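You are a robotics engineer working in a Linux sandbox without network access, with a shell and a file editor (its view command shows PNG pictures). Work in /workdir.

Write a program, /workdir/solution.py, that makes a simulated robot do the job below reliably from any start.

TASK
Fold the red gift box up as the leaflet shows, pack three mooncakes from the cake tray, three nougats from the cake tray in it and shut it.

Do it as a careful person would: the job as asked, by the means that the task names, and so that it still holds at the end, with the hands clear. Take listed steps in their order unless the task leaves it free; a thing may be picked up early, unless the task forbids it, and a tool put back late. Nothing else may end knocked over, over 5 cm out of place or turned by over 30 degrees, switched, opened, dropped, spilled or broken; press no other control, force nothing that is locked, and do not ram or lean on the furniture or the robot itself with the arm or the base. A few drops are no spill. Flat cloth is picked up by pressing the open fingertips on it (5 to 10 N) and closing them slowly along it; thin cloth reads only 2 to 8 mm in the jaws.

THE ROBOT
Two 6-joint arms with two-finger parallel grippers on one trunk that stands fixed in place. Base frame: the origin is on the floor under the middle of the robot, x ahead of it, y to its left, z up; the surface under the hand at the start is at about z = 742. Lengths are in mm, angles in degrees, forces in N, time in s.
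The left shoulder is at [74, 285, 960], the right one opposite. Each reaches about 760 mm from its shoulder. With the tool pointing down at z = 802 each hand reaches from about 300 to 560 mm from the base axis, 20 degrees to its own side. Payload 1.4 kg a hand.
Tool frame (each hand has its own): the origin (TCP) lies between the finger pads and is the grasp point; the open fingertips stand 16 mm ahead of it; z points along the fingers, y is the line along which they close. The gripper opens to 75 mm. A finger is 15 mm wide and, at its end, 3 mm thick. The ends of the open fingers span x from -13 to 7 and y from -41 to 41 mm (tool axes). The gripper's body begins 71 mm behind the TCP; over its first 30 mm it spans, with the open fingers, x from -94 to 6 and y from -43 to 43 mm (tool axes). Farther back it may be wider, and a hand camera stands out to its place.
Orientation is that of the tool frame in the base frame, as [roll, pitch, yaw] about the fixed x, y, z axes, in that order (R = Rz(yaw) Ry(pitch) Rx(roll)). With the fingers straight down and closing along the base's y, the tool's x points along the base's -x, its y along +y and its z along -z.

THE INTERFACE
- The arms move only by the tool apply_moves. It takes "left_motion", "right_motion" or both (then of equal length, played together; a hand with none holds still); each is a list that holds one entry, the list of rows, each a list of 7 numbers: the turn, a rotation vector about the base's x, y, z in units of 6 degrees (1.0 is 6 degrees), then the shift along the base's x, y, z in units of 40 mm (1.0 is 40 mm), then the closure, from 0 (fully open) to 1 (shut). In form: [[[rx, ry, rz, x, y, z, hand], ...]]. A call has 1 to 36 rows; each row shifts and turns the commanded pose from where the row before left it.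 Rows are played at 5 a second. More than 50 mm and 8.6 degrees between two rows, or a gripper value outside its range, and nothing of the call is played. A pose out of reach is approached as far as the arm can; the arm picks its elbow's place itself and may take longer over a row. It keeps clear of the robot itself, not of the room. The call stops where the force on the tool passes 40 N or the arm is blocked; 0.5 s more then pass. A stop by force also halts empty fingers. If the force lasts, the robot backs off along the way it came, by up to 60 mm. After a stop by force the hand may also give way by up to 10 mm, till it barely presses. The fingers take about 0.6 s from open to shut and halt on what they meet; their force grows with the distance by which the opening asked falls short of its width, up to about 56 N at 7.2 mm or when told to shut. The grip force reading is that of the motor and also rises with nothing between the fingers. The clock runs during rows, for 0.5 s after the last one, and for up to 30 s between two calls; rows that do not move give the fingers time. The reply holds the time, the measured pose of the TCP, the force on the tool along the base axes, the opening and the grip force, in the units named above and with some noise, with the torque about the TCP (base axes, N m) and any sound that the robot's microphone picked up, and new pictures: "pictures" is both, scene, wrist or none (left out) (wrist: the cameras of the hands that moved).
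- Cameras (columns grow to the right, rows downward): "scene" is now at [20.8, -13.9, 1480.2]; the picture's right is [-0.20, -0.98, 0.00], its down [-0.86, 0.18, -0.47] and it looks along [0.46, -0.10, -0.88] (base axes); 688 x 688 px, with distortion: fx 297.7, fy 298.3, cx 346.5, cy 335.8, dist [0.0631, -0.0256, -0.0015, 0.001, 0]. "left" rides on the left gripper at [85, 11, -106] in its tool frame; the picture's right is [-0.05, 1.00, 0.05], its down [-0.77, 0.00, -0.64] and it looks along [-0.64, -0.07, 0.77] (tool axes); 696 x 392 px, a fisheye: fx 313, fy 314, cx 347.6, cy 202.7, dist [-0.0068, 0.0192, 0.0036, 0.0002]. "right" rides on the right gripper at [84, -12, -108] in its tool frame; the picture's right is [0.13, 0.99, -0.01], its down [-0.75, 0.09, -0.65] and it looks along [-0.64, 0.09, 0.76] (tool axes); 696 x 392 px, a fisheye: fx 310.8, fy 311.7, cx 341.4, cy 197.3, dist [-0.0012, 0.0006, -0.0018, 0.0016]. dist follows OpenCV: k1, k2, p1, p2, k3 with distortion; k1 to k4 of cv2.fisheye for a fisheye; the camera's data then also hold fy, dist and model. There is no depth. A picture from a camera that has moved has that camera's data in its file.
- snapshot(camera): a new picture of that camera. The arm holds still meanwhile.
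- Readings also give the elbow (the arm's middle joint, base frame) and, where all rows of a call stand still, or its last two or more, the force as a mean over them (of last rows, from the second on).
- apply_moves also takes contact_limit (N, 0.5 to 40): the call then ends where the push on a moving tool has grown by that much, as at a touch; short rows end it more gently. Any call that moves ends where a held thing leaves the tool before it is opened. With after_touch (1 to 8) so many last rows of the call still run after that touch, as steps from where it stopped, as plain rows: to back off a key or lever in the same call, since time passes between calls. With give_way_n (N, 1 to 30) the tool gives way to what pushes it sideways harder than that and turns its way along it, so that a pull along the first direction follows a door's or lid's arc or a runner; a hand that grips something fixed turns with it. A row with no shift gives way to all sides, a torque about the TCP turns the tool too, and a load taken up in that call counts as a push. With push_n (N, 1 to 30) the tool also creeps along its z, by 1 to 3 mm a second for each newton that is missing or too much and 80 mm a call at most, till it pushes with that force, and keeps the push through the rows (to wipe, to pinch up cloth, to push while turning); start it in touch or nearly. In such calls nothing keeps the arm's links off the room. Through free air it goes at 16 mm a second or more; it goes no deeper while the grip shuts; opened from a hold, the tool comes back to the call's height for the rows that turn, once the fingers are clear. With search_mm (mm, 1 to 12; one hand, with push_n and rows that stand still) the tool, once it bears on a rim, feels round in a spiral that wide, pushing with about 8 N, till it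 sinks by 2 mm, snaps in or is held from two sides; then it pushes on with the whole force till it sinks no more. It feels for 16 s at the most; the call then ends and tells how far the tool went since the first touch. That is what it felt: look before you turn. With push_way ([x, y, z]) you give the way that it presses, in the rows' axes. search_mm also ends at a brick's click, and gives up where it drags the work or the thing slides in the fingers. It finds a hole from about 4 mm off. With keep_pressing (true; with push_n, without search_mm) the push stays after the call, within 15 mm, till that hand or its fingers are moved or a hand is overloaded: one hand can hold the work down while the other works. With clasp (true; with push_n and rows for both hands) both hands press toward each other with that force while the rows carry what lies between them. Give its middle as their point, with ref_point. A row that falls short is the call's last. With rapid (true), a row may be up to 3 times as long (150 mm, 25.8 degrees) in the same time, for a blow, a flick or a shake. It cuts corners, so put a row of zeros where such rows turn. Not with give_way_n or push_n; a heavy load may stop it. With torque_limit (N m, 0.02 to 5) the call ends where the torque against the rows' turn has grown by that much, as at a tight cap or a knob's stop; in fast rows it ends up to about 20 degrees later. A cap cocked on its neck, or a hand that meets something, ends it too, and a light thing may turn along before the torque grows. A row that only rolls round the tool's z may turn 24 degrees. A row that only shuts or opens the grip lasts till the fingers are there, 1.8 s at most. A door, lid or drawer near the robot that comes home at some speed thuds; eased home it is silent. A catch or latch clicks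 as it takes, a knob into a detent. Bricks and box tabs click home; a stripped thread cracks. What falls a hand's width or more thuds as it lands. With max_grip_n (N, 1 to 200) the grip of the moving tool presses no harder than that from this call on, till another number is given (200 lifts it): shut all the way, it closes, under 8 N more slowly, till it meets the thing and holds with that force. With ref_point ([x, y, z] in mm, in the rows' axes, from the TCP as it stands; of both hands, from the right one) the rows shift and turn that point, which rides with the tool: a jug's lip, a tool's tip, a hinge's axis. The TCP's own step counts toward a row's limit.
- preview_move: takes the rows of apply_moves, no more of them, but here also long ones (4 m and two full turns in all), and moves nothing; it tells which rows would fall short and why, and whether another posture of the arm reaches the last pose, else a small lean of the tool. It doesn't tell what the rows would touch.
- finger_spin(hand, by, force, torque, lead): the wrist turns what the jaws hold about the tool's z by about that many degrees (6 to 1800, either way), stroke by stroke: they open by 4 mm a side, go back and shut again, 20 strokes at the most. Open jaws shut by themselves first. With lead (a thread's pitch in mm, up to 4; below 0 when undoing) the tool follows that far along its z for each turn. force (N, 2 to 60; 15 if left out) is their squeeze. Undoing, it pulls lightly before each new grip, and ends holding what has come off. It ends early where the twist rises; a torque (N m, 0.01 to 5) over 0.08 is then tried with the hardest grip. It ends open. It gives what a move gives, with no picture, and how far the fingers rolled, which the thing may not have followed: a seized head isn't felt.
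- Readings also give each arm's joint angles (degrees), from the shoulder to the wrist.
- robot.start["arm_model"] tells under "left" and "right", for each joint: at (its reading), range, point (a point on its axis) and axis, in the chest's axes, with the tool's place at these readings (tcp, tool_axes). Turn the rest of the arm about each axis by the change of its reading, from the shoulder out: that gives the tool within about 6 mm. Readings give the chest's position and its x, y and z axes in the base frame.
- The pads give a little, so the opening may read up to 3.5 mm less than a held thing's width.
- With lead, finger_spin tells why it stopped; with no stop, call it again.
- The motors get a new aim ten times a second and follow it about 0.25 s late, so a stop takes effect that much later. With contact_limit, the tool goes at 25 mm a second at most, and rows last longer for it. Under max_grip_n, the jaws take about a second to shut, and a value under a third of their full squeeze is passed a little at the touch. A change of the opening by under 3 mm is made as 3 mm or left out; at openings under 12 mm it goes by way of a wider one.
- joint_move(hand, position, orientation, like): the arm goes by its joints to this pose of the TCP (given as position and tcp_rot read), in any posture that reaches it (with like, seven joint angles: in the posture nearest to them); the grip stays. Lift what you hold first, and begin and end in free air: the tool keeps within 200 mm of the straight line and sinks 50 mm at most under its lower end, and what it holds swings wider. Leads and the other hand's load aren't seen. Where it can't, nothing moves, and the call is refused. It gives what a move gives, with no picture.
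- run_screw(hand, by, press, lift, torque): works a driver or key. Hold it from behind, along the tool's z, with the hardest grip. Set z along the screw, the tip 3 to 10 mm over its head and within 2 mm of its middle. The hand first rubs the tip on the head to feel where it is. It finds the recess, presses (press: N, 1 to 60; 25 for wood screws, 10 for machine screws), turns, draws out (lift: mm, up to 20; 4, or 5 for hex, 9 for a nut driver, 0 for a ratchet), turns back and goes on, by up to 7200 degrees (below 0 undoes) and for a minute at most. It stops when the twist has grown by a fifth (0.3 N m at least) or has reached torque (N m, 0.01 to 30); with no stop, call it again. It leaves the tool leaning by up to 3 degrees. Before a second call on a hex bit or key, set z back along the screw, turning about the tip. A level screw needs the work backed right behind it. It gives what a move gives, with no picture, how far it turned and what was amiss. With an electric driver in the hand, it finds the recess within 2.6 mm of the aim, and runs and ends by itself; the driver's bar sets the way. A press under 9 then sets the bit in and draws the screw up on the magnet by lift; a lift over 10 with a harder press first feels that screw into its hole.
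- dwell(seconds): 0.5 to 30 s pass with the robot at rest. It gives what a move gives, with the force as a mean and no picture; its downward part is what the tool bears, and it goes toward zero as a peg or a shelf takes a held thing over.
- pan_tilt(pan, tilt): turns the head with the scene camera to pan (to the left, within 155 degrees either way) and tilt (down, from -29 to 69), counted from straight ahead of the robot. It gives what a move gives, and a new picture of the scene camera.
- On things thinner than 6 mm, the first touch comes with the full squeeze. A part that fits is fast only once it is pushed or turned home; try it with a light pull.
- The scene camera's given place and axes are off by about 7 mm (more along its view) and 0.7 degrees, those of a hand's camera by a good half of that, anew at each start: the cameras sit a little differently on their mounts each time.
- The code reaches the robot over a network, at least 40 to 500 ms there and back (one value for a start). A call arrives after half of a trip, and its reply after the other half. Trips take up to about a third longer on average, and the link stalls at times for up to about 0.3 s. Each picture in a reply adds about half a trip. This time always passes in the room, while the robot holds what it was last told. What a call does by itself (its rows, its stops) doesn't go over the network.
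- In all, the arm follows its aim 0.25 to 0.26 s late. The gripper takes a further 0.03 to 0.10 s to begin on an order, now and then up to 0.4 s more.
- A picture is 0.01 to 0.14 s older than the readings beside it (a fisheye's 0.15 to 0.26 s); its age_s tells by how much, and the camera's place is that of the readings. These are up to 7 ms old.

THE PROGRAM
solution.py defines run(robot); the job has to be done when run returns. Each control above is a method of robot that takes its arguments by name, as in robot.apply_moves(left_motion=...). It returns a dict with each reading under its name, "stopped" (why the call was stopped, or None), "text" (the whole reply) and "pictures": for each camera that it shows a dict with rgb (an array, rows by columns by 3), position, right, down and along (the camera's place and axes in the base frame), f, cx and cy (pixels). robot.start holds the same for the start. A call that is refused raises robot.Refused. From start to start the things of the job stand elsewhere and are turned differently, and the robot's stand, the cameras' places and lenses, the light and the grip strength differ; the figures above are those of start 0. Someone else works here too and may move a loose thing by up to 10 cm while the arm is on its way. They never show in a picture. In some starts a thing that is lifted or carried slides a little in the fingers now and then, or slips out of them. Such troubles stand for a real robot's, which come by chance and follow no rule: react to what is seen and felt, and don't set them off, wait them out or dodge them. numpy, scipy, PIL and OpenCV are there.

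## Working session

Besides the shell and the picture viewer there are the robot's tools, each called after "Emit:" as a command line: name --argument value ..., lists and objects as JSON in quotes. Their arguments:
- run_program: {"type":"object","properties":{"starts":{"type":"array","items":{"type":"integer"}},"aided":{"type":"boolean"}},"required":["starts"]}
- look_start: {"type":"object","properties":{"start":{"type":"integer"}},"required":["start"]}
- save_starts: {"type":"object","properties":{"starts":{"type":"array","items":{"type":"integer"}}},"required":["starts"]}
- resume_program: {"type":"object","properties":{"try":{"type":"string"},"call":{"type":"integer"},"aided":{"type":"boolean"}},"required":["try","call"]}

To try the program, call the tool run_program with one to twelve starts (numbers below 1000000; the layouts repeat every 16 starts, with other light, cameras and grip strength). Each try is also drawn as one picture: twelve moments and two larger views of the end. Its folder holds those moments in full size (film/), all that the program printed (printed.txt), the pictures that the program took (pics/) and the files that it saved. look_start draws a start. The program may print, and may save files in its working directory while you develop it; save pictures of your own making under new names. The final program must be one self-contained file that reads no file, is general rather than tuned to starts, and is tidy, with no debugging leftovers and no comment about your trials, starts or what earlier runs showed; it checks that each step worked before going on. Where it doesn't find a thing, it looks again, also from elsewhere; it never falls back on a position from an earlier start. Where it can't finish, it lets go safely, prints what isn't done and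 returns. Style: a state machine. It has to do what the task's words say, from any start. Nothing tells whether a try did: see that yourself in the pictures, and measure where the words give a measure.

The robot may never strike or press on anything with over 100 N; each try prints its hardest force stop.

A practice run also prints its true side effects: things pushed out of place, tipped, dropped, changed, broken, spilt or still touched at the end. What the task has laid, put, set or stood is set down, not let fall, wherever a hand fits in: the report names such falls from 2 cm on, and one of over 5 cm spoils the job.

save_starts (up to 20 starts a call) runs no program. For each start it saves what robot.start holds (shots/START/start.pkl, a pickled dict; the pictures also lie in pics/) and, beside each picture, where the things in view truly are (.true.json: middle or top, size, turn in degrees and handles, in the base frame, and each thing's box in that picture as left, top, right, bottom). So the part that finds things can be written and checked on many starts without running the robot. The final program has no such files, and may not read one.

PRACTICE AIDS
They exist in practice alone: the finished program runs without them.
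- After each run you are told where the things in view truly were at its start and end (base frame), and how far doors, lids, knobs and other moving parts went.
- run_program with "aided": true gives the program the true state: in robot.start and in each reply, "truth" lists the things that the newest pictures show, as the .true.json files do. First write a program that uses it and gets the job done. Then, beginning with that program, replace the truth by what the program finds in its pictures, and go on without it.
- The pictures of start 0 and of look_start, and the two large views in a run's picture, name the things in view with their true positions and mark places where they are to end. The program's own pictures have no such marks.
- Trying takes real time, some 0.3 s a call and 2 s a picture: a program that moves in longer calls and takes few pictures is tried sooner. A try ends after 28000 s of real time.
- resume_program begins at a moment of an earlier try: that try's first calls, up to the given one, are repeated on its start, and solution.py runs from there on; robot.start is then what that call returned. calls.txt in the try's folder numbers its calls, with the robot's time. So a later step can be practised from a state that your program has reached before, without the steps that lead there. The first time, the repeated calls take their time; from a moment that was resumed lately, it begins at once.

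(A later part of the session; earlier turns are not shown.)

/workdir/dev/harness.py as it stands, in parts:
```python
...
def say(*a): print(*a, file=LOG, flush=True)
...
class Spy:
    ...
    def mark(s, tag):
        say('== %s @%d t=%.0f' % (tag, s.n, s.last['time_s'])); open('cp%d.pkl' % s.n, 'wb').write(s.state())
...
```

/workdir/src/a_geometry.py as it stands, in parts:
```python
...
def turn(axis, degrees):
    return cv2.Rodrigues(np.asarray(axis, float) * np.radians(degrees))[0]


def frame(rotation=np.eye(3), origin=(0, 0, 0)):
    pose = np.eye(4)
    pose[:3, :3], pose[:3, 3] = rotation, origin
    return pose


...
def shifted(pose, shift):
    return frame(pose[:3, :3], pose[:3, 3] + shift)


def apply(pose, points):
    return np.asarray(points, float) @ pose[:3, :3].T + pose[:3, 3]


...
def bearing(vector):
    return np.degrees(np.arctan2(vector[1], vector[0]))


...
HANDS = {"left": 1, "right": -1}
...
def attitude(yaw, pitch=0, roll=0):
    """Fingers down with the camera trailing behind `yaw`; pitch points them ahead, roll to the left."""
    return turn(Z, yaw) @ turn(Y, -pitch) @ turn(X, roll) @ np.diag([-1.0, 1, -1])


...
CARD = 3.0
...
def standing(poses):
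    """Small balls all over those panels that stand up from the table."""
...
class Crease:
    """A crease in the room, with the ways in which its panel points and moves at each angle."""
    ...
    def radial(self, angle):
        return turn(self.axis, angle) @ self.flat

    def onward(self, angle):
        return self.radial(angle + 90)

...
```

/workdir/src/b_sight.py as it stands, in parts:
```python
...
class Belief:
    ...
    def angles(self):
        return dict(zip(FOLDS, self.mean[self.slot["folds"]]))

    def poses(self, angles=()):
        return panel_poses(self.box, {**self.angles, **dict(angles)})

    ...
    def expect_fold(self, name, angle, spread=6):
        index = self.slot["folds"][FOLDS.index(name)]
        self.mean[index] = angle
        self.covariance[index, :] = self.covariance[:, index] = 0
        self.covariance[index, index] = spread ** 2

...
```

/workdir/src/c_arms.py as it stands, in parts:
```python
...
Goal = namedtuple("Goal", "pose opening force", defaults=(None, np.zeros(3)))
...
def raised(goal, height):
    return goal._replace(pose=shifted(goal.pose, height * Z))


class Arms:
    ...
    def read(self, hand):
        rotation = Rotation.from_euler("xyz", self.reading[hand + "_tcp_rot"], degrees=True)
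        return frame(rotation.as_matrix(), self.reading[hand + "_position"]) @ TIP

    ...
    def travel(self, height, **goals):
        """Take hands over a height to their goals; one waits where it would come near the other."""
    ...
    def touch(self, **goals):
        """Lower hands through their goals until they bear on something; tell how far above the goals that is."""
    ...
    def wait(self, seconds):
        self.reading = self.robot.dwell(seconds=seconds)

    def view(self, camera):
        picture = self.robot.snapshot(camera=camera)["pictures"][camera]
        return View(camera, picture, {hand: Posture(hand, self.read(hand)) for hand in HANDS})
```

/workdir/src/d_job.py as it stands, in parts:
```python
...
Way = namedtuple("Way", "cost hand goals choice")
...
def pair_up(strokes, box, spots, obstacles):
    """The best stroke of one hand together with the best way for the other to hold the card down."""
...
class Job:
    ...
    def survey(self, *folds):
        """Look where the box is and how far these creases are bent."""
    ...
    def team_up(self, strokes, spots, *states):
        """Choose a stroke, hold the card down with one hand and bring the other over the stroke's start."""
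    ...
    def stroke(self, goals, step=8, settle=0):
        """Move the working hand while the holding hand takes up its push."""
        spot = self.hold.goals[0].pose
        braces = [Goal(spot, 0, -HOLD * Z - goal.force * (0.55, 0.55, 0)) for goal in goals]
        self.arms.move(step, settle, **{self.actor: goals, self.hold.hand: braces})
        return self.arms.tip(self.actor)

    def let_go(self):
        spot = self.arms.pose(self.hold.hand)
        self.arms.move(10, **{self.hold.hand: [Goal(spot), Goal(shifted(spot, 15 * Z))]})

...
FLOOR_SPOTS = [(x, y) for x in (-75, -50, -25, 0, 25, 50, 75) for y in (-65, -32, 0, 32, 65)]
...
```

```bash
cd /workdir && cat src/d_job.py
```

```text
# ---------------------------------------------------------------- choosing how to work

HOLD = 20
PRISE = 12
Way = namedtuple("Way", "cost hand goals choice")
Hook = namedtuple("Hook", "along side lean pitch opening")
Stance = namedtuple("Stance", "spin lean toward")
LEANS = ((0, 0), (12, 0), (24, 0), (20, -60), (20, 60), (30, -80), (30, 80))
STANCES = [Stance(spin, *lean) for spin in (-95, -45, 0, 45, 95) for lean in LEANS]


def reachable(way, obstacles=None):
    """The way with a cost for its lack of room, and the balls that its arm sweeps; None if it is out of reach."""
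    margins, balls, room = [], [], 99
    for goal in way.goals:
        posture = Posture(way.hand, goal.pose)
        if posture.margin < 5:
            return None
        margins.append(posture.margin)
        balls.append(posture.balls(goal.opening))
        if obstacles is not None:
            room = min(room, gap(balls[-1], obstacles))
        if length(goal.force) > 2:  # the robot also judges the pose that is asked of it
            posture = Posture(way.hand, posture.led(goal.force))
            margins.append(posture.margin)
            balls.append(posture.balls(goal.opening)[8:])
    balls = np.concatenate(balls)
    room = min(room, deck_gap(balls) - 10)
    if room < 2 or min(margins) < 5:
        return None
    return way._replace(cost=way.cost + 1.5 * max(18 - min(margins), 0) + max(15 - room, 0)), balls


def cheapest(ways, count, obstacles=None):
    options = filter(None, (reachable(way, obstacles) for way in ways))
    return sorted(options, key=lambda option: option[0].cost)[:count]


def peg(hand, stance, point):
    """The pose of shut fingers that are used as a peg."""
    return frame(leaning(hand, point, stance.lean, stance.toward) @ attitude(azimuth(hand, point) + stance.spin), point)


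def presses(hand, boxes, spots, load):
    """The ways to keep the shut fingertips on a spot of the box frame while the box takes these poses."""
    ways = []
    for spot in spots:
        for stance in STANCES:
            goals = [Goal(peg(hand, stance, apply(box, (*spot, CARD / 2))), 0, -load * Z) for box in boxes]
            stretch = max(60 - Posture(hand, goals[0].pose).angles[2], 0)  # a stretched arm misreads forces
            ways.append(Way(0.3 * stance.lean + 0.02 * abs(stance.spin) + 0.02 * load * stretch, hand, goals, (spot, stance)))
    return ways


def pair_up(strokes, box, spots, obstacles):
    """The best stroke of one hand together with the best way for the other to hold the card down."""
    pairs = []
    for hand in HANDS:
        options = cheapest([way for way in strokes if way.hand == hand], 30)
        holds = cheapest(presses(other(hand), [box], spots, HOLD), 999, obstacles) if options else []
        for stroke, swept in options:
            goal = stroke.goals[1]
            for hold, balls in holds:
                lever = np.cross(goal.pose[:3, 3] - hold.goals[0].pose[:3, 3], goal.force)[2]
                room = gap(swept, balls)
                if room > 20:
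                    pairs.append((stroke.cost + hold.cost + 0.08 * abs(lever) + max(45 - room, 0), stroke, hold))
    if not pairs:
        raise Trouble("the hands have no room to work together")
    return min(pairs, key=lambda pair: pair[0])[1:]


def on_panel(crease, hook, angle, overlap=0.0, effort=1.0):
    """The goal of open fingers whose outer pad raises a panel by its cut edge, and then pushes it over."""
    lean = np.interp(angle, (40, 70), (hook.lean, 0))
    opening = np.interp(angle, (45, 100), (hook.opening, 25))
    edge = crease.middle + hook.along * crease.axis + crease.depth * crease.radial(angle) - CARD / 2 * crease.onward(angle)
    point = edge - overlap * crease.radial(max(angle, 90 - lean)) + opening / 2 * crease.onward(90 - lean)
    force = crease.push(angle, crease.depth - 8) - np.interp(angle, (15, 35, 65), (6, 4, 0)) * crease.radial(angle)
    rotation = turn(crease.axis, -lean) @ attitude(bearing(crease.axis * hook.side), hook.pitch)
    return Goal(frame(rotation, point), opening, effort * force)


def prising(crease, hook, angle):
    push = np.interp(angle, (2, 12), (7, PRISE))
    return on_panel(crease, hook, angle)._replace(force=np.interp(angle, (0, 12), (-1, 2)) * Z - push * crease.flat)


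def beside_panel(crease, hook, room=5.0, angle=0.0, overlap=0.0):
    goal = on_panel(crease, hook, angle, overlap, 0)
    return goal._replace(pose=shifted(goal.pose, room * crease.flat))


def on_ear(crease, rotation, angle, room=0):
    """The goal of shut fingers that turn an ear in; they first push on its end, which does not tip the side over."""
    radius, behind, thrust = (np.interp(angle, (0, 20, 45, 90, 135), table)
                              for table in ((65, 64, 60, 42, 42), (0, 2, 6, 7, 11), (2, 4, 2.5, 0, 0)))
    point = (crease.middle + 14 * crease.axis * np.sign(crease.axis[2])
             + (radius + room) * crease.radial(angle) - behind * crease.onward(angle))
    force = crease.push(angle, radius) - thrust * crease.radial(angle)
    return Goal(frame(rotation, point) @ frame(origin=(5, 0, 16)), 0, force * (room == 0))


def on_roll(crease, along, rotation, wall, knee, opening, inward=0.0, down=0.0):
    """The goal of fingers that roll the front up: the inner one pushes the inner wall over, the outer one backs the wall."""
    angle = wall + knee
    root = crease.middle + along * crease.axis + 53.1 * crease.radial(wall) + 6.8 * crease.radial(wall + knee / 2)
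    point = root + 49.6 * crease.radial(angle) - 14 * crease.radial(max(angle, 90)) - CARD / 2 * crease.onward(angle)
    point += (np.interp(angle, (90, 170, 200), (5, 3, 0)) + opening / 2) * crease.flat
    return Goal(frame(rotation, point), opening, -inward * crease.flat - down * Z)


# ---------------------------------------------------------------- the job

class Job:
    def __init__(self, robot):
        self.belief = Belief()
        self.arms = Arms(robot, self.belief)

    @property
    def table(self):
        return self.belief.box[2, 3] - CARD / 2

    @property
    def headroom(self):
        return standing(self.belief.poses())[:, 2].max(initial=self.table + 40) + 25

    def stand_back(self):
        goals = {}
        for hand, place in (("left", (270, 430)), ("right", (270, -200))):
            place = np.r_[place, self.table + 170]
            aim = bearing(apply(self.belief.box, (0, 50, 0)) - place)
            goals[hand] = Goal(within_reach(hand, frame(attitude(np.clip(aim, -60, 70)), place)), OPEN)
        self.arms.travel(self.headroom, **goals)

    def survey(self, *folds):
        """Look where the box is and how far these creases are bent."""
        self.stand_back()
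        self.views = [self.arms.view(camera) for camera in ("scene", *HANDS)]
        self.belief.expect_box(self.belief.box, 5)
        for name in folds:
            self.belief.find_fold(self.views, name, np.arange(0, 130, 4.0))
            say("   scan", name, self.belief.angles[name])
        self.belief.update(self.views)

    def find_blank(self):
        arms, belief = self.arms, self.belief
        belief.mean[2] = TABLE_HEIGHT
        arms.travel(960, left=Goal(frame(attitude(60, 15), (200, 560, 980)), OPEN),
                    right=Goal(frame(attitude(-40, 15), (250, -500, 980)), OPEN))
        view = arms.view("scene")
        pose, share = view.flat_blank()
        belief.expect_box(pose, 0)
        belief.update([view])
        for hand in HANDS:
            for reach, spin, height in ((300, 0, 190), (400, -70, 110), (400, 70, 110), (430, 0, 70)):
                foot = np.array([60, 300 * HANDS[hand], self.table + height])
                aim = bearing(belief.box[:3, 3] - foot)
                place = foot + min(length(belief.box[:3, 3] - foot), reach + 80) * heading(aim) - 60 * heading(aim + spin)
                arms.travel(0, **{hand: Goal(within_reach(hand, frame(attitude(aim + spin), place)), OPEN)})
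                view = arms.view(hand)
                if hand in belief.mount or belief.find_mount(view):
                    belief.update([view])
            self.stand_back()

    def slide(self, target, spots):
        """Drag the card over the table: with one fingertip, or with two far apart to turn it."""
        arms, start = self.arms, self.belief.box
        spin, shift = between(start, target)
        boxes = [frame(turn(spin, share) @ start[:3, :3], start[:3, 3] + share * shift) for share in np.linspace(0, 1, 4)]
        obstacles = standing(self.belief.poses())
        options = {hand: cheapest(presses(hand, boxes, spots, 7), 999) for hand in HANDS}
        if length(spin) < 1:
            teams = [(way.cost + length(np.subtract(way.choice[0], (0, 60))), [way]) for hand in HANDS for way, _ in options[hand]]
        else:
            teams = [(left.cost + right.cost - 0.2 * length(np.subtract(left.choice[0], right.choice[0])), [left, right])
                     for left, swept in options["left"] for right, balls in options["right"]
                     if length(np.subtract(left.choice[0], right.choice[0])) > 190 and gap(swept, balls) > 15]
        team = min(teams, key=lambda team: team[0])[1]
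        say("   slide", [(way.hand, way.choice) for way in team])
        arms.travel(self.headroom, **{way.hand: Goal(shifted(way.goals[0].pose, 15 * Z), 0) for way in team})
        paths, heights = {}, arms.touch(**{way.hand: way.goals[0] for way in team})
        for way in team:
            poses = [raised(goal, heights[way.hand]).pose for goal in way.goals]
            pulls = [3 * unit(after[:3, 3] - before[:3, 3]) for before, after in zip(poses[:1] + poses, poses)]
            paths[way.hand] = [Goal(pose, 0, pull - 7 * Z) for pose, pull in zip(poses, pulls)]
        arms.move(12, **paths)
        arms.move(12, **{hand: [path[-1]._replace(pose=shifted(path[-1].pose, (path[-1].pose[:3, 3] - arms.tip(hand)) * (1, 1, 0)))]
                         for hand, path in paths.items()})
        ends = {hand: arms.pose(hand) for hand in paths}
        arms.move(12, **{hand: [Goal(end), Goal(shifted(end, 20 * Z))] for hand, end in ends.items()})
        self.belief.expect_box(target, 10)
        self.survey()

    def team_up(self, strokes, spots, *states):
        """Choose a stroke, hold the card down with one hand and bring the other over the stroke's start."""
        obstacles = np.concatenate([standing(self.belief.poses(state)) for state in ({}, *states)])
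        stroke, self.hold = pair_up(strokes, self.belief.box, spots, obstacles)
        say("   plan", stroke.hand, [round(float(c)) for c in stroke.choice if np.ndim(c) == 0], "%.0f" % stroke.cost, "hold", self.hold.choice[0], self.hold.choice[1][:], "%.0f" % self.hold.cost)
        self.actor, holder, press = stroke.hand, self.hold.hand, self.hold.goals[0]
        self.arms.travel(self.headroom, **{way.hand: Goal(shifted(way.goals[0].pose, 15 * Z), way.goals[0].opening)
                                           for way in (stroke, self.hold)})
        self.hold.goals[0] = raised(press, self.arms.touch(**{holder: press})[holder])
        self.arms.move(5, **{holder: self.hold.goals})
        return stroke

    def stroke(self, goals, step=8, settle=0):
        """Move the working hand while the holding hand takes up its push."""
        spot = self.hold.goals[0].pose
        braces = [Goal(spot, 0, -HOLD * Z - goal.force * (0.55, 0.55, 0)) for goal in goals]
        self.arms.move(step, settle, **{self.actor: goals, self.hold.hand: braces})
        return self.arms.tip(self.actor)

    def let_go(self):
        spot = self.arms.pose(self.hold.hand)
        self.arms.move(10, **{self.hold.hand: [Goal(spot), Goal(shifted(spot, 15 * Z))]})

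    def prise(self, crease, hook):
        """Press a pad against the cut edge of a flat panel, and lift that by friction until it stays ajar."""
        height = self.arms.touch(**{self.actor: beside_panel(crease, hook)})[self.actor]
        goals = [raised(prising(crease, hook, angle), height) for angle in np.r_[-1:7, 8:16:2, 16:41:4]]
        for part in (goals[:8], goals[8:]):
            if (part[-1].pose[:3, 3] - self.stroke(part, 45)) @ crease.flat > 30:
                raise Trouble("the fingertip slipped off the card's edge")
        self.stroke([on_panel(crease, hook, 36, 0, 0), beside_panel(crease, hook, 14, 25)], 20)

    def take_flat(self, crease, places, path, spots, *states):
        """Prise a panel off the table and set the pad deeper under its edge, ready for a path."""
        hooks = [Hook(along, side, lean, pitch, opening) for along in places for side in (1, -1)
                 for pitch in (-10, 0, 12) for lean, opening in ((10, 40), (6, 72))]
        ways = [Way(0.1 * abs(hook.along) + hook.lean + 0.8 * abs(hook.pitch), hand,
                    [beside_panel(crease, hook), prising(crease, hook, 40)] + path(hook)[:0:-4], hook)
                for hand in HANDS for hook in hooks]
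        hook = self.team_up(ways, spots, *states).choice
        self.prise(crease, hook)
        self.stroke([beside_panel(crease, hook, 10, 10, 8)])
        return hook

    def fold_flat_panel(self, name, spots, target):
        crease = Crease(self.belief.poses(), name)

        def path(hook):
            return [on_panel(crease, hook, angle, 9) for angle in np.linspace(12, target, 13)]

        goals = path(self.take_flat(crease, crease.places, path, spots, {name: 90}, {name: target}))
        self.stroke(goals, 12)
        self.arms.wait(8)
        back = [Goal(goal.pose, goal.opening) for goal in goals[-2:-8:-1]]
        self.stroke(back + [raised(back[-1], 25)], 12)
        self.let_go()
        self.belief.expect_fold(name, 0.58 * target)
        self.survey(name)

    def roll_front(self):
        crease, angles = Crease(self.belief.poses(), "front wall"), self.belief.angles
        rest = angles["front wall"], angles["wall top"] + angles["inner wall"]
        stages = [(*rest, 62)] + [(wall, knee + (rest[1] - 48) * (wall < 88) * 0.8, *more) for wall, knee, *more in ROLL]
        ways = []
        for hand, along, side, pitch in product(HANDS, ALONG, (1, -1), (-10, 0, 12)):
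            rotation = attitude(bearing(side * crease.axis), pitch)
            goals = [on_roll(crease, along, rotation, *stage) for stage in stages[::3]]
            goals[0] = goals[0]._replace(pose=shifted(goals[0].pose, 10 * crease.flat))
            ways.append(Way(0.2 * abs(along) + abs(pitch), hand, goals, (along, rotation)))
        way = self.team_up(ways, FLOOR_SPOTS, {"front wall": 90, "inner wall": 90})
        self.stroke(way.goals[:1])
        for stage in stages:
            self.stroke([on_roll(crease, *way.choice, *stage)], 10)
            for _ in range(15):
                if self.arms.force(self.actor)[2] > 20:
                    self.arms.wait(2)
        self.arms.wait(3)
        self.arms.view(self.actor)
        end = on_roll(crease, *way.choice, 90, 180, 10)._replace(opening=30)
        self.stroke([end, end], 20)
        self.arms.view(self.actor)
        self.stroke([raised(end, 55)], 20)
        for name in ("front wall", "wall top", "inner wall"):
            self.belief.expect_fold(name, 90)
        self.let_go()
        self.survey("front wall", "left side", "right side")

    def fold_ear(self, name, target=138):
        crease, start = Crease(self.belief.poses(), name), self.belief.angles[name]
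        ways = []
        for hand, (lean, toward), slant in product(HANDS, LEANS, (60, 85, 240, 265)):
            rotation = leaning(hand, crease.middle, lean, toward) @ attitude(bearing(crease.radial(slant)))
            goals = [on_ear(crease, rotation, start, 9)] + [on_ear(crease, rotation, angle) for angle in (20, 70, target)]
            ways.append(Way(0.5 * lean, hand, goals, rotation))
        rotation = self.team_up(ways, FLOOR_SPOTS, {name: 90}, {name: target}).choice
        for angles in np.linspace(start, target, 15).reshape(3, -1):
            self.stroke([on_ear(crease, rotation, angle) for angle in angles], 12)
        self.arms.wait(6)
        self.stroke([raised(on_ear(crease, rotation, target - 25, 1), height) for height in (0, 45)], 15)
        self.belief.expect_fold(name, 0.58 * target)
        self.let_go()
        self.survey(name)


ALONG = (-25, 0, 25)
FLOOR_SPOTS = [(x, y) for x in (-75, -50, -25, 0, 25, 50, 75) for y in (-65, -32, 0, 32, 65)]

ROLL = ((8, 55, 62, 3, 0.5), (20, 62, 62, 3.3, 0.5), (35, 66, 62, 3, 0.7), (52, 69, 62, 2.7, 1.7), (70, 72, 62, 2, 2.6), (86, 76, 62, 1, 3.2),
        (90, 90, 62, 0, 5), (90, 104, 60, 0, 5), (90, 112, 56, 0, 5), (90, 120, 48, 0, 5), (90, 128, 40, 0, 5), (90, 136, 35, 0, 5), (90, 146, 30, 0, 4),
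        (90, 158, 23, 0, 2), (90, 170, 16, 0, 1), (90, 180, 9), (90, 180, 5), (90, 180, 0))
```

```bash
cd /workdir && for f in dev/b.py dev/harness.py dev/fake.py dev/e4.py dev/e3.py dev/e5.py dev/p.py dev/t.py dev/l.sh dev/ll.sh dev/feas.py; do echo "### $f"; cat $f; done
```

```text
### dev/b.py
# b.py exp [run call] : sources + harness + experiment -> solution.py ;  b.py final : sources only
import sys,glob,base64,zlib
s=''.join(open(f).read() for f in sorted(glob.glob('/workdir/src/*.py')))
if sys.argv[1]!='final':
    st=''
    if len(sys.argv)>2:
        d=sorted(glob.glob(f'/workdir/runs/{int(sys.argv[2]):03d}_*'))[0]; st=base64.b64encode(zlib.compress(open(f'{d}/cp{sys.argv[3]}.pkl','rb').read())).decode()
    s+=open('/workdir/dev/harness.py').read()+f'STATE={st!r}\n'+open(f'/workdir/dev/{sys.argv[1]}.py').read()
compile(s,'s','exec'); open('/workdir/solution.py','w').write(s)
### dev/harness.py

# ================= dev harness
import pickle, base64, traceback, zlib
np.set_printoptions(precision=1, suppress=True, linewidth=170)
LOG = open('log.txt', 'w')
def say(*a): print(*a, file=LOG, flush=True)
def ab(n): return {'lid': 'lid'}.get(n, ''.join(w[0] for w in n.split()))
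class Spy:
    def __init__(s, r, n): s.r = r; s.n = n; s.start = r.start; s.Refused = r.Refused; s.log = []; s.T = {}; s.said = {}; s.job = None; s.last = r.start; s.truth(r.start)
    def truth(s, r):
        o = ''
        for t in r.get('truth') or []:
            n = t['name'].replace('red gift box ', ''); s.T[n] = t
            v = round(t['now']) if 'now' in t else (*map(int, t['centre']), int(t['yaw']), t['tilt']) if n == 'red gift box' else 0
            if v != s.said.get(n, 0): s.said[n] = v; o += ' %s=%s' % (ab(n), v)
        return o
    def __getattr__(s, name):
        def call(**k):
            r = getattr(s.r, name)(**k); s.n += 1
            if name == 'preview_move': return r
            s.last = {**s.last, **r}
            o = ''
            f = lambda v: ' '.join('%.0f' % x for x in v)
            for h in HANDS:
                if h + '_motion' in k and s.job:
                    A = s.job.arms; A.reading = r
                    o += ' %s[%s] F(%s) w%.0f' % (h[0], ' '.join('%.1f' % x for x in apply(np.linalg.inv(s.job.belief.box), A.tip(h))), f(r[h + '_contact_force']), r[h + '_gripper_width'])
            for l in r['text'].split('\n'):
                if not l.startswith(('time_s', 'left_', 'right_', 'chest', 'head pan', 'left joints allow', 'right joints allow', 'taken', 'stops so far')): o += ' !' + l[:260]
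            o += s.truth(r) if name != 'dwell' or s.n % 4 == 0 or k['seconds'] > 2 else ''
            if o: say('#%d' % s.n + o)
            s.log.append(dict(n=s.n, name=name, args=k, r={**s.last, 'pictures': r.get('pictures')}, T=dict(s.T)))
            return r
        return call
    def state(s):
        j = s.job
        return pickle.dumps((s.n, j.belief.__dict__, j.arms.command, j.arms.opening, {k: v for k, v in j.__dict__.items() if k not in ('arms', 'belief', 'robot', 'views', 'hold')}))
    def mark(s, tag):
        say('== %s @%d t=%.0f' % (tag, s.n, s.last['time_s'])); open('cp%d.pkl' % s.n, 'wb').write(s.state())
_update = Belief.update
def _upd(self, views):
    before = pickle.dumps(self.__dict__); _update(self, views)
    SPY.log[-1].setdefault('fits', []).append((before, pickle.dumps(self.__dict__), [v.camera for v in views]))
    A = self.angles; T = SPY.T
    say('   fit', ' '.join('%s%.2f' % (v.camera[0], v.agreement) for v in views), self.mean[:4],
        ' '.join('%s=%.0f' % (ab(n), A[n]) + ('(%.0f)' % T[n]['now'] if n in T and abs(T[n]['now'] - A[n]) > 3 else '') for n in FOLDS
                 if abs(A[n] - SAID.get(n, 0)) > 2 or (n in T and abs(T[n]['now'] - A[n]) > 6)))
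    SAID.update(A)
SAID = {}
Belief.update = _upd
def run(robot):
    global SPY
    st = pickle.loads(zlib.decompress(base64.b64decode(STATE))) if STATE else None
    SPY = Spy(robot, st[0] if st else 0); j = SPY.job = Job(SPY)
    if st: j.belief.__dict__.update(st[1]); j.arms.command, j.arms.opening = st[2:4]; j.__dict__.update(st[4])
    try: main(j)
    except Exception: say("".join(traceback.format_exc().splitlines(1)[-1:])[:300]+" ".join(f"{f.name}:{f.lineno}" for f in traceback.extract_tb(__import__("sys").exc_info()[2])))
    finally:
        SPY.mark('end')
        for e in SPY.log:
            e['r'] = dict(e['r'], pictures={c: dict(p, rgb=cv2.imencode('.jpg', np.asarray(p['rgb']), [1, 96, cv2.IMWRITE_JPEG_SAMPLING_FACTOR, cv2.IMWRITE_JPEG_SAMPLING_FACTOR_444])[1]) for c, p in (e['r']['pictures'] or {}).items()})
        pickle.dump(SPY.log, open('out2.pkl', 'wb'))
### dev/fake.py
# kinematic dry run of solution.py with no pictures: catches exceptions and planning failures
import sys,os,pickle,time; os.chdir('/workdir/tmp')
exec(compile(open('/workdir/solution.py').read(),'/workdir/solution.py','exec'))
class Fake:
    Refused=KeyError
    def __init__(s):
        s.start=pickle.load(open('/workdir/shots/0/start.pkl','rb')); s.r=dict(s.start,text='')
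        if STATE:
            st=pickle.loads(zlib.decompress(base64.b64decode(STATE)))
            for h in HANDS:
                T=st[2][h]@np.linalg.inv(TIP); s.r[h+'_position']=T[:3,3]; s.r[h+'_tcp_rot']=Rotation.from_matrix(T[:3,:3]).as_euler('xyz',degrees=True)
            s.start=dict(s.r)
    def apply_moves(s,**k):
        for h in HANDS:
            for row in k.get(h+'_motion',[[]])[0]:
                row=np.array(row); assert length(row[:3])*6<8.6 and length(row[3:6])*40<50
                s.r[h+'_position']=s.r[h+'_position']+row[3:6]*40; s.r[h+'_gripper_width']=75*(1-row[6])
                R=Rotation.from_rotvec(row[:3]*6,degrees=True)*Rotation.from_euler('xyz',s.r[h+'_tcp_rot'],degrees=True); s.r[h+'_tcp_rot']=R.as_euler('xyz',degrees=True)
                P=Posture(h,frame(R.as_matrix(),s.r[h+'_position'])@TIP)
                if P.margin<-1: say('UNREACH',h,P.pose[:3,3],P.angles)
        return dict(s.r,pictures=None)
    def dwell(s,**k): return dict(s.r,pictures=None)
    def snapshot(s,camera): return dict(text='',pictures={camera:s.start['pictures'][camera]})
Belief.update=lambda s,v:[setattr(x,'agreement',1) for x in v]
Arms.force=lambda s,h:np.array([0,0,19.])
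_aim=Arms.aim
Arms.aim=lambda s,h,g:_aim(s,h,g._replace(force=np.zeros(3)))
Belief.find_fold=lambda *a:0
Belief.find_mount=lambda s,v:s.mount.setdefault(v.camera,np.zeros(3)) is not None
import collections
_i=Spy.__init__
def _j(s,*a): _i(s,*a); s.T=collections.defaultdict(lambda:dict(now=0,centre=[0,0,0]))
Spy.__init__=_j
t=time.time(); run(Fake()); print('cpu',time.time()-t)
print(''.join(l for l in open('log.txt') if not l.startswith('#'))[-2500:])
### dev/e4.py
def on_lid(crease, rotation, wall, lid, overlap, room=0, pull=0):
    angle = wall + lid
    end = crease.middle + 53.3 * crease.radial(wall) + 163 * crease.radial(angle)
    slope = max(angle, 50)
    point = end - overlap * crease.radial(slope) - (6 + room) * crease.onward(slope)
    return Goal(frame(rotation, point), 0, (room == 0) * crease.onward(angle) + pull * crease.radial(angle))
def on_flap(crease, rotation, wall, lid, room=0):
    angle = wall + lid
    point = crease.middle + 53.3 * crease.radial(wall) + (167 + room) * crease.radial(angle) + 6 * crease.onward(angle)
    return Goal(frame(rotation, point), 0, (room == 0) * (0.5 * crease.onward(angle) - 3.5 * crease.radial(angle)))
def main(j):
    A=j.arms; crease=Crease(j.belief.poses(),'back wall'); ways=[]
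    S=[(8,6),(20,12),(35,20),(50,24),(60,26),(70,26),(78,26)]
    for hand,spin in product(HANDS,(-60,-90,-120)):
        R=turn(crease.axis,-40)@attitude(bearing(crease.flat)+spin,18)
        ways.append(Way(abs(abs(spin)-90)*.3,hand,[on_flap(crease,R,0,0,8)]+[on_lid(crease,R,*s,30) for s in S[::2]],R))
    w=j.team_up(ways,FLOOR_SPOTS,{'back wall':78,'lid':26}); R=w.choice
    j.stroke([on_flap(crease,R,0,0,8),on_flap(crease,R,0,0)])
    for a in (5,12,20): j.stroke([on_flap(crease,R,a,a)],12)
    j.stroke([on_flap(crease,R,12,12),on_flap(crease,R,10,10,25)],15)
    A.view('left')
    j.stroke([on_lid(crease,R,4,3,20,10)],15)
    for s in S: j.stroke([on_lid(crease,R,*s,30)],15)
    A.wait(6); A.view('scene'); A.view('left')
    j.stroke([on_lid(crease,R,*s,30,10) for s in S[-2:1:-1]],20)
    j.stroke([on_lid(crease,R,35,20,-30,20)],20)
    j.let_go()
    j.belief.expect_fold('back wall',50); j.belief.expect_fold('lid',15)
    j.survey('back wall')
### dev/e3.py
def main(j):
    global ROLL
    ROLL=((72,45+13,62,3,1),(82,56+13,62,3,2),(90,66+0,62,2.5,3),(91,80,62,1,4))+ROLL[6:]
    for n,a in (('front wall',60),('wall top',12),('inner wall',20)): j.belief.expect_fold(n,a)
    j.survey()
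    j.roll_front()
### dev/e5.py
def main(j):
    j.find_blank(); j.survey()
### dev/p.py
# p.py run call[-call][:cams] ... [-s scale] [-o overlay] [-z zoom on tips]
exec(open('/workdir/dev/t.py').read())
def load2(n):
    L=pickle.load(open(sorted(glob.glob(f'/workdir/runs/{int(n):03d}_*'))[0]+'/out2.pkl','rb'))
    for e in L:
        for p in e['r']['pictures'].values(): p['rgb']=cv2.imdecode(p['rgb'],1)
    return L
def belief(b):
    B=Belief(); B.__dict__.update(pickle.loads(b)); return B
if __name__=='__main__' and len(sys.argv)>2:
    a=sys.argv[1:]; sc=.7; ov='-o' in a; zo='-z' in a; a=[x for x in a if x not in('-o','-z')]
    if '-s' in a: k=a.index('-s'); sc=float(a[k+1]); a=a[:k]
    L=load2(a[0]); ims=[];lab=[]
    for s in a[1:]:
        i,_,c=s.partition(':'); lo,_,hi=i.partition('-'); lo=int(lo); hi=int(hi or lo)
        for k,e in enumerate(L):
            if lo<=e['n']<=hi:
                F=[x['fits'][-1][1] for x in L[k:]+L[k::-1] if 'fits' in x]
                for v in views_of(e['r']):
                    if c and v.camera[0] not in c: continue
                    if ov: im=overlay(belief(F[0]),v,sc,True)
                    else:
                        im=v.picture['rgb']
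                        if v.camera=='scene':
                            t=e['T'].get('red gift box'); u=v.project(np.array(t['centre'] if t else [400,100,742])+[20,60,20]); w=int(v.picture['f']*.5); im=cv2.resize(cv2.getRectSubPix(im,(2*w,2*int(w*392/696)),tuple(u)),(696,392),interpolation=cv2.INTER_CUBIC)
                        elif zo: im=cv2.resize(cv2.getRectSubPix(im,(174,98),tuple(v.project(v.postures[v.camera].pose[:3,3])))[::-1,::-1],(696,392),interpolation=cv2.INTER_CUBIC)
                        else: im=im[::-1,::-1]
                        im=cv2.resize(im,None,fx=sc,fy=sc,interpolation=cv2.INTER_AREA if sc<1 else cv2.INTER_CUBIC)
                    ims.append(im); lab.append('%d %s'%(e['n'],v.camera[0]))
    sheet(ims,min(len(ims),max(1,int(2.1/sc))),labels=lab)
### dev/t.py
# dev helpers on top of the sources
import sys,glob,pickle; sys.path.insert(0,'/workdir/dev')
for f in sorted(glob.glob('/workdir/src/*.py')): exec(compile(open(f).read(),f,'exec'))
from v import load,sheet
np.set_printoptions(precision=1,suppress=True,linewidth=170)
def rpose(r,h): return frame(Rotation.from_euler('xyz',r[h+'_tcp_rot'],degrees=True).as_matrix(),r[h+'_position'])@TIP
def views_of(r): 
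    P={h:Posture(h,rpose(r,h)) for h in HANDS}
    return [View(c,p,P) for c,p in (r.get('pictures') or {}).items()]
def overlay(B,v,sc=1,place=False):
    if place: B.place(v)
    im=np.array(v.picture['rgb']); e=v.edges(B.poses()); px=e[2]
    if v.camera=='scene':
        u=v.project(apply(B.box,(0,60,0))); w=int(v.picture['f']*.5); h=int(w*392/696); k=348/w
        im=cv2.resize(cv2.getRectSubPix(im,(2*w,2*h),tuple(u)),(696,392),interpolation=cv2.INTER_CUBIC); px=(px-u)*k+(347.5,195.5)
    else: im=im[::-1,::-1].copy(); px=(695,391)-px
    im=cv2.resize(im,None,fx=sc,fy=sc,interpolation=cv2.INTER_AREA if sc<1 else cv2.INTER_CUBIC)
    for q in (px+.5)*sc-.5: cv2.circle(im,(q*16).astype(int).tolist(),10,(0,255,255),-1,cv2.LINE_AA,4)
    return im
### dev/l.sh
#!/bin/bash
cut -c1-${2:-230} $(ls -d /workdir/runs/$(printf %03d $1)_* | head -1)/log.txt
### dev/ll.sh
#!/bin/bash
/workdir/dev/l.sh $1 400 | sed 's/ [lr]\[[^]]*\] F([^)]* [12][0-9]) w0//' | grep -v 'w75$\|~~\|w0$\|^#[0-9]*$' | cut -c1-${2:-200}
### dev/feas.py
exec(open('/workdir/dev/t.py').read())
say=lambda *a:0
class Stop(Exception): pass
def tu(self,strokes,spots,*states):
    ob=np.concatenate([standing(self.belief.poses(s)) for s in ({},*states)])
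    raise Stop(pair_up(strokes,self.belief.box,spots,ob))
Job.team_up=tu
def cost(op,x,y,yaw,ang):
    j=Job.__new__(Job); B=j.belief=Belief(); B.mean[:4]=x,y,742,yaw
    for k,v in ang.items(): B.expect_fold(k,v)
    try: op(j)
    except Stop as e: s,h=e.args[0]; return '%s%2.0f+%-2.0f'%(s.hand[0],s.cost,h.cost)
    except Trouble: return '  --  '
def table(name,op,ang,xs,ys,yaws=(0,)):
    print(name,'rows x',xs,'cols y',ys,'yaws',yaws)
    for x in xs: print('  ',' | '.join(' '.join(cost(op,x,y,w,ang) for y in ys) for w in yaws))
```

```bash
cd /workdir
python - <<'E'
import re
s=open('/workdir/src/d_job.py').read()
s=s.replace("apply(box, (*spot, CARD / 2)))","apply(box, (*spot, CARD / 2)[:3]))")
open('/workdir/src/d_job.py','w').write(s)
E
cat > dev/e4.py <<'E'
def on_lid(crease, along, spin, wall, lid, overlap, room=0, down=0):
    angle = wall + lid
    end = crease.middle + along*crease.axis + 53.3 * crease.radial(wall) + 163 * crease.radial(angle)
    slope = max(angle, 64)
    point = end - overlap * crease.radial(slope) - (4.5 + room) * crease.onward(slope)
    R = turn(crease.axis, -np.interp(angle,(70,180),(40,28))) @ attitude(bearing(crease.flat)+spin, np.interp(angle,(70,180),(18,0)))
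    return Goal(frame(R, point), 0, (room == 0) * (1.5*crease.onward(angle) + 0.5*(angle>70) * crease.radial(angle)) - down*Z)
def main(j):
    A=j.arms; B=j.belief; crease=Crease(B.poses(),'back wall'); ways=[]
    B.expect_fold('back wall',24); B.expect_fold('lid',25)
    S=[(24,25,45),(40,27,45),(55,29,45),(70,30,42),(82,32,38),(90,34,32),(90,42,27)]
    for hand,spin in product(HANDS,(-60,-90,-120,60,90,120)):
        ways.append(Way(abs(abs(spin)-90)*.3,hand,[on_lid(crease,0,spin,24,25,0,12)]+[on_lid(crease,0,spin,*s) for s in S[::2]],(0,spin)))
    w=j.team_up(ways,FLOOR_SPOTS,{'back wall':90,'lid':42}); c=w.choice
    j.stroke([on_lid(crease,*c,24,25,0,12),on_lid(crease,*c,24,25,45,8)],15)
    for s in S: j.stroke([on_lid(crease,*c,*s)],15)
    A.wait(6); A.view('scene'); A.view('left'); A.view('right')
    j.stroke([on_lid(crease,*c,*s,5) for s in [(80,30,27),(65,25,27),(50,22,27),(40,20,27),(40,20,-20)]],20)
    B.expect_fold('back wall',45); B.expect_fold('lid',22)
    j.let_go()
    j.survey('back wall')
    SPY.mark('raised')
    shut(j)
def shut(j):
    A=j.arms; B=j.belief; crease=Crease(B.poses(),'back wall'); ways=[]
    w0,l0=SPY.T['back wall']['now'] or 45,SPY.T['lid']['now'] or 22
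    S=[(w0,l0,45),(65,30,45),(80,33,42),(90,38,38),(90,50,33),(90,60,29),(90,70,25),(90,80,22),(90,86,20),(90,90,18)]
    for hand,spin,al in product(HANDS,(-60,-90,-120,60,90,120),(-25,0,25)):
        ways.append(Way(abs(abs(spin)-90)*.3+.1*abs(al),hand,[on_lid(crease,al,spin,w0,l0,0,12)]+[on_lid(crease,al,spin,*s) for s in S[1::2]],(al,spin)))
    ob=np.concatenate([standing(B.poses({'back wall':90,'lid':a})) for a in (40,55,70,80)]); ob=ob[ob[:,2]>j.table+65]
    w,j.hold=pair_up(ways,B.box,[(x,-84,54.6) for x in (-80,-55,-30,0,30,55,80)],ob)
    say(w.hand,w.choice,w.cost,j.hold.choice,j.hold.cost)
    j.actor, holder, press = w.hand, j.hold.hand, j.hold.goals[0]; c=w.choice
    A.travel(j.headroom, **{way.hand: Goal(shifted(way.goals[0].pose, 15 * Z), 0) for way in (w, j.hold)})
    j.hold.goals[0] = raised(press, A.touch(**{holder: press})[holder])
    global HOLD
    HOLD=10
    j.stroke([on_lid(crease,*c,w0,l0,0,12),on_lid(crease,*c,w0,l0,45,8)],15)
    for s in S:
        j.stroke([on_lid(crease,*c,*s)],15)
        if s[1]==70: A.view('scene'); A.view(holder); SPY.mark('70')
    for d in (2,4,7,10):
        j.stroke([on_lid(crease,*c,*s,0,d)],15); A.wait(1)
    A.view('scene'); A.view('left'); A.view('right')
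    SPY.mark('pressed')
    j.stroke([on_lid(crease,*c,*s,1),on_lid(crease,*c,*s,20)],10); A.wait(3)
    A.view('scene'); A.view('left'); A.view('right')
E
python dev/b.py e4 76 422 && python dev/fake.py
```

```text
cpu 1.796233892440796
Trouble: the hands have no room to work together
run:1041 main:1062 team_up:879 pair_up:750
== end @422 t=0
```

```bash
cd /workdir && python - <<'E'
s=open('dev/e4.py').read()
s=s[:s.index('def main')]+'''
def setup(j,S):
    global HOLD
    HOLD=12
    A=j.arms; B=j.belief; crease=Crease(B.poses(),'back wall'); ways=[]
    for hand,spin,al in product(HANDS,(-60,-90,-120,60,90,120),(-25,0,25)):
        ways.append(Way(abs(abs(spin)-90)*.3+.1*abs(al),hand,[on_lid(crease,al,spin,*S[0][:2],0,12)]+[on_lid(crease,al,spin,*s) for s in S[::-2]],(al,spin)))
    ob=np.concatenate([standing(B.poses({'back wall':s[0],'lid':s[1]})) for s in S]); ob=ob[ob[:,2]>j.table+70]
    w,j.hold=pair_up(ways,B.box,[(x,-84,54.6) for x in (-80,-55,-30,0,30,55,80)],ob)
    say(w.hand,w.choice,w.cost,j.hold.choice,j.hold.cost)
    j.actor, holder, press = w.hand, j.hold.hand, j.hold.goals[0]; c=w.choice
    A.travel(j.headroom, **{way.hand: Goal(shifted(way.goals[0].pose, 15 * Z), 0) for way in (w, j.hold)})
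    j.hold.goals[0] = raised(press, A.touch(**{holder: press})[holder])
    f=lambda *a: on_lid(crease,*c,*a)
    j.stroke([f(*S[0][:2],0,12),f(*S[0],8)],15)
    return f,holder
def main(j):
    A=j.arms; B=j.belief
    B.expect_fold('back wall',24); B.expect_fold('lid',25)
    S=[(24,25,45),(40,27,45),(55,29,45),(70,30,42),(82,32,38),(90,34,32),(90,42,27)]
    f,_=setup(j,S)
    for s in S: j.stroke([f(*s)],15)
    A.wait(6); A.view('scene'); A.view('left'); A.view('right')
    j.stroke([f(*s,5) for s in [(80,30,27),(65,25,27),(50,22,27),(40,20,27),(40,20,-20)]],20)
    B.expect_fold('back wall',45); B.expect_fold('lid',22)
    j.let_go()
    j.survey('back wall')
    SPY.mark('raised')
    shut(j)
def shut(j):
    A=j.arms; B=j.belief
    w0,l0=SPY.T['back wall']['now'] or 45,SPY.T['lid']['now'] or 22
    S=[(w0,l0,45),(65,30,45),(80,33,42),(90,38,38),(90,50,33),(90,60,29),(90,70,25),(90,80,22),(90,86,20),(90,90,18)]
    f,holder=setup(j,S)
    for s in S:
        j.stroke([f(*s)],15)
        if s[1]==70: A.view('scene'); A.view(holder); SPY.mark('70')
    for d in (2,4,7,10):
        j.stroke([f(*s,0,d)],15); A.wait(1)
    A.view('scene'); A.view('left'); A.view('right')
    SPY.mark('pressed')
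    j.stroke([f(*s,1),f(*s,20)],10); A.wait(3)
    A.view('scene'); A.view('left'); A.view('right')
'''
open('dev/e4.py','w').write(s)
E
python dev/b.py e4 76 422 && python dev/fake.py
```

```text
cpu 1.6656394004821777
left (0, -90) 0.0 ((0, -84, 54.6), Stance(spin=-45, lean=20, toward=60)) 7.103265099964569
   scan back wall 45.0
== raised @443 t=0
left (0, -90) 0.0 ((-80, -84, 54.6), Stance(spin=-95, lean=24, toward=0)) 17.93005384693108
== 70 @456 t=0
== pressed @470 t=0
== end @475 t=0
```

Emit:
resume_program --try "076_start0" --call 422 --aided true

```text
start 0: the program ran to its end; ended at 914 s after 22 calls; force stops 0; side effects: none; picture: runs/078_start0/film.png
truly, at the start (base frame, mm): red gift box middle [425.0, 126.0, 744.0], turned -20.0 degrees; mooncake middle [471.0, -344.0, 756.0], turned 10.0 degrees; red gift box inside top [425.0, 128.0, 745.0], turned -20.0 degrees; mooncake middle [358.0, -272.0, 756.0], turned 133.0 degrees; mooncake middle [450.0, -170.0, 756.0], turned 145.0 degrees; nougat middle [388.0, -363.0, 756.0], turned 123.0 degrees; nougat middle [361.0, -186.0, 756.0], turned -17.0 degrees; nougat middle [459.0, -262.0, 756.0], turned 31.0 degrees; red gift box left front ear middle [265.0, 66.0, 744.0], turned to -0.0 degrees (shut 90.0, open 0.0); cake tray middle [414.0, -260.0, 749.0], turned -167.0 degrees; red gift box wall top middle [375.0, -8.0, 744.0], turned to -0.0 degrees (shut 90.0, open 0.0); red gift box inner wall middle [364.0, -35.0, 744.0], turned to -0.0 degrees (shut 90.0, open 0.0); red gift box front wall middle [385.0, 20.0, 744.0], turned to -0.0 degrees (shut 90.0, open 0.0); red gift box left side middle [305.0, 171.0, 744.0], turned to 0.0 degrees (shut 90.0, open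 0.0); red gift box right front ear middle [505.0, -24.0, 744.0], turned to 0.0 degrees (shut 90.0, open 0.0); red gift box left back ear middle [344.0, 276.0, 744.0], turned to 0.0 degrees (shut 90.0, open 0.0)
truly, at the end (base frame, mm): red gift box middle [414.0, 17.0, 744.0], turned -10.0 degrees; mooncake middle [471.0, -344.0, 756.0], turned 10.0 degrees; red gift box inside top [415.0, 19.0, 745.0], turned -10.0 degrees; mooncake middle [358.0, -272.0, 756.0], turned 133.0 degrees; mooncake middle [450.0, -170.0, 756.0], turned 145.0 degrees; nougat middle [388.0, -363.0, 756.0], turned 123.0 degrees; nougat middle [361.0, -186.0, 756.0], turned -17.0 degrees; nougat middle [459.0, -262.0, 756.0], turned 31.0 degrees; red gift box wall top middle [399.0, -65.0, 797.0], turned to 83.1 degrees (shut 90.0, open 0.0); red gift box front wall middle [399.0, -68.0, 770.0], turned to 89.5 degrees (shut 90.0, open 0.0); cake tray middle [414.0, -260.0, 749.0], turned -167.0 degrees; red gift box inner wall middle [400.0, -61.0, 772.0], turned to 96.1 degrees (shut 90.0, open 0.0); red gift box left side middle [314.0, 36.0, 770.0], turned to 88.9 degrees (shut 90.0, open 0.0); red gift box left lid wing middle [348.0, 171.0, 866.0], turned to 100.6 degrees (shut 90.0, open 0.0); red gift box lid flap middle [444.0, 180.0, 934.0], turned to 102.9 degrees (shut 90.0, open 0.0); red gift box lid middle [443.0, 171.0, 855.0], turned to 26.1 degrees (shut 90.0, open 0.0)
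truly, parts that move: red gift box left front ear turns from 90 (shut) to 0 (open) degrees: -0 at the start, -0 to 89.6 on the way, 89.6 at the end; red gift box wall top turns from 90 (shut) to 0 (open) degrees: -0 at the start, -0 to 83.1 on the way, 83.1 at the end; red gift box inner wall turns from 90 (shut) to 0 (open) degrees: -0 at the start, -0 to 96.1 on the way, 96.1 at the end; red gift box front wall turns from 90 (shut) to 0 (open) degrees: -0 at the start, -0 to 89.5 on the way, 89.5 at the end; red gift box left side turns from 90 (shut) to 0 (open) degrees: 0 at the start, 0 to 88.9 on the way, 88.9 at the end; red gift box right front ear turns from 90 (shut) to 0 (open) degrees: 0 at the start, 0 to 0 on the way, 0 at the end; red gift box left back ear turns from 90 (shut) to 0 (open) degrees: 0 at the start, 0 to 0 on the way, 0 at the end; red gift box left lid wing turns from 90 (shut) to 0 (open) degrees: 100.7 at the start, 100.6 to 100.7 on the way, 100.6 at the end
```

```bash
cd /workdir && dev/l.sh 78 260
```

```text
left (0, -90) 0.0 ((0, -84, 54.6), Stance(spin=-45, lean=20, toward=60)) 7.103265099964569
#423 l[-1.3 257.5 156.2] F(-0 0 2) w0 r[-1.1 -85.4 71.4] F(-0 -0 2) w0 rs=89
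#424 r[-1.4 -84.6 57.7] F(-4 -1 2) w0
#425 r[-1.1 -85.9 56.2] F(-3 -0 4) w0
#426 r[-1.0 -86.2 55.7] F(-2 -1 6) w0
#427 l[1.5 233.7 99.9] F(-1 -0 2) w0 r[-0.7 -87.7 53.8] F(1 0 13) w0 rlw=100
#428 l[-0.3 222.8 105.5] F(4 1 -1) w0 r[-1.2 -86.9 53.7] F(1 1 14) w0
#429 l[-1.8 172.8 141.3] F(2 1 -2) w0 r[-0.2 -88.3 53.6] F(1 0 16) w0 lid=31
#430 l[-1.2 130.4 162.8] F(-1 1 -2) w0 r[-0.9 -87.5 53.6] F(0 0 16) w0 lid=39
#431 l[0.9 84.3 172.2] F(-3 1 -0) w0 r[-1.3 -87.0 53.6] F(-1 -0 15) w0 lid=47
#432 l[-0.6 43.8 171.3] F(-4 2 -1) w0 r[-1.3 -87.0 53.6] F(-2 -0 15) w0 lid=49
#433 l[-1.2 14.0 165.8] F(-3 3 -1) w0 r[-0.7 -87.6 53.5] F(-3 -1 15) w0 lid=48
#434 l[-0.6 -3.6 158.8] F(-4 2 -0) w0 r[-0.9 -87.5 53.5] F(-2 -0 14) w0
#437 lfe=90
#439 l[0.5 226.3 188.5] F(-6 -3 -1) w0 r[-0.6 -87.9 53.7] F(0 0 15) w0 lid=26
#440 r[-2.1 -85.9 67.2] F(0 -0 -2) w0
#441 l[-220.2 385.4 168.6] F(-0 0 1) w75 r[-96.3 -232.5 165.0] F(0 0 1) w75
   scan back wall 44.0
   fit s0.94 l1.00 r0.81 [410.8   7.1 743.2 -11.5] fw=89 wt=89(83) iw=90(96) bw=43 lid=23 lf=102 ls=88 lfe=90 lbe=84 llw=100 rs=89 rfe=90 rbe=96 rlw=100
== raised @444 t=913
KeyError: 'back wall'
run:1041 main:1084 shut:1087
== end @444 t=913
```

```bash
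cd /workdir && python - <<'E'
s=open('dev/e4.py').read()
s=s.replace("SPY.T['back wall']['now'] or 45,SPY.T['lid']['now'] or 22","B.angles['back wall'],B.angles['lid']")
s+="main=shut\n"
open('dev/e4.py','w').write(s)
E
python dev/b.py e4 78 444 && python dev/fake.py; python dev/p.py 78 436-438 442-444 -s .6
```

```text
cpu 0.8552701473236084
left (0, -90) 0.0 ((-80, -84, 54.6), Stance(spin=-95, lean=24, toward=0)) 17.931581656189863
== 70 @457 t=0
== pressed @471 t=0
== end @476 t=0
```

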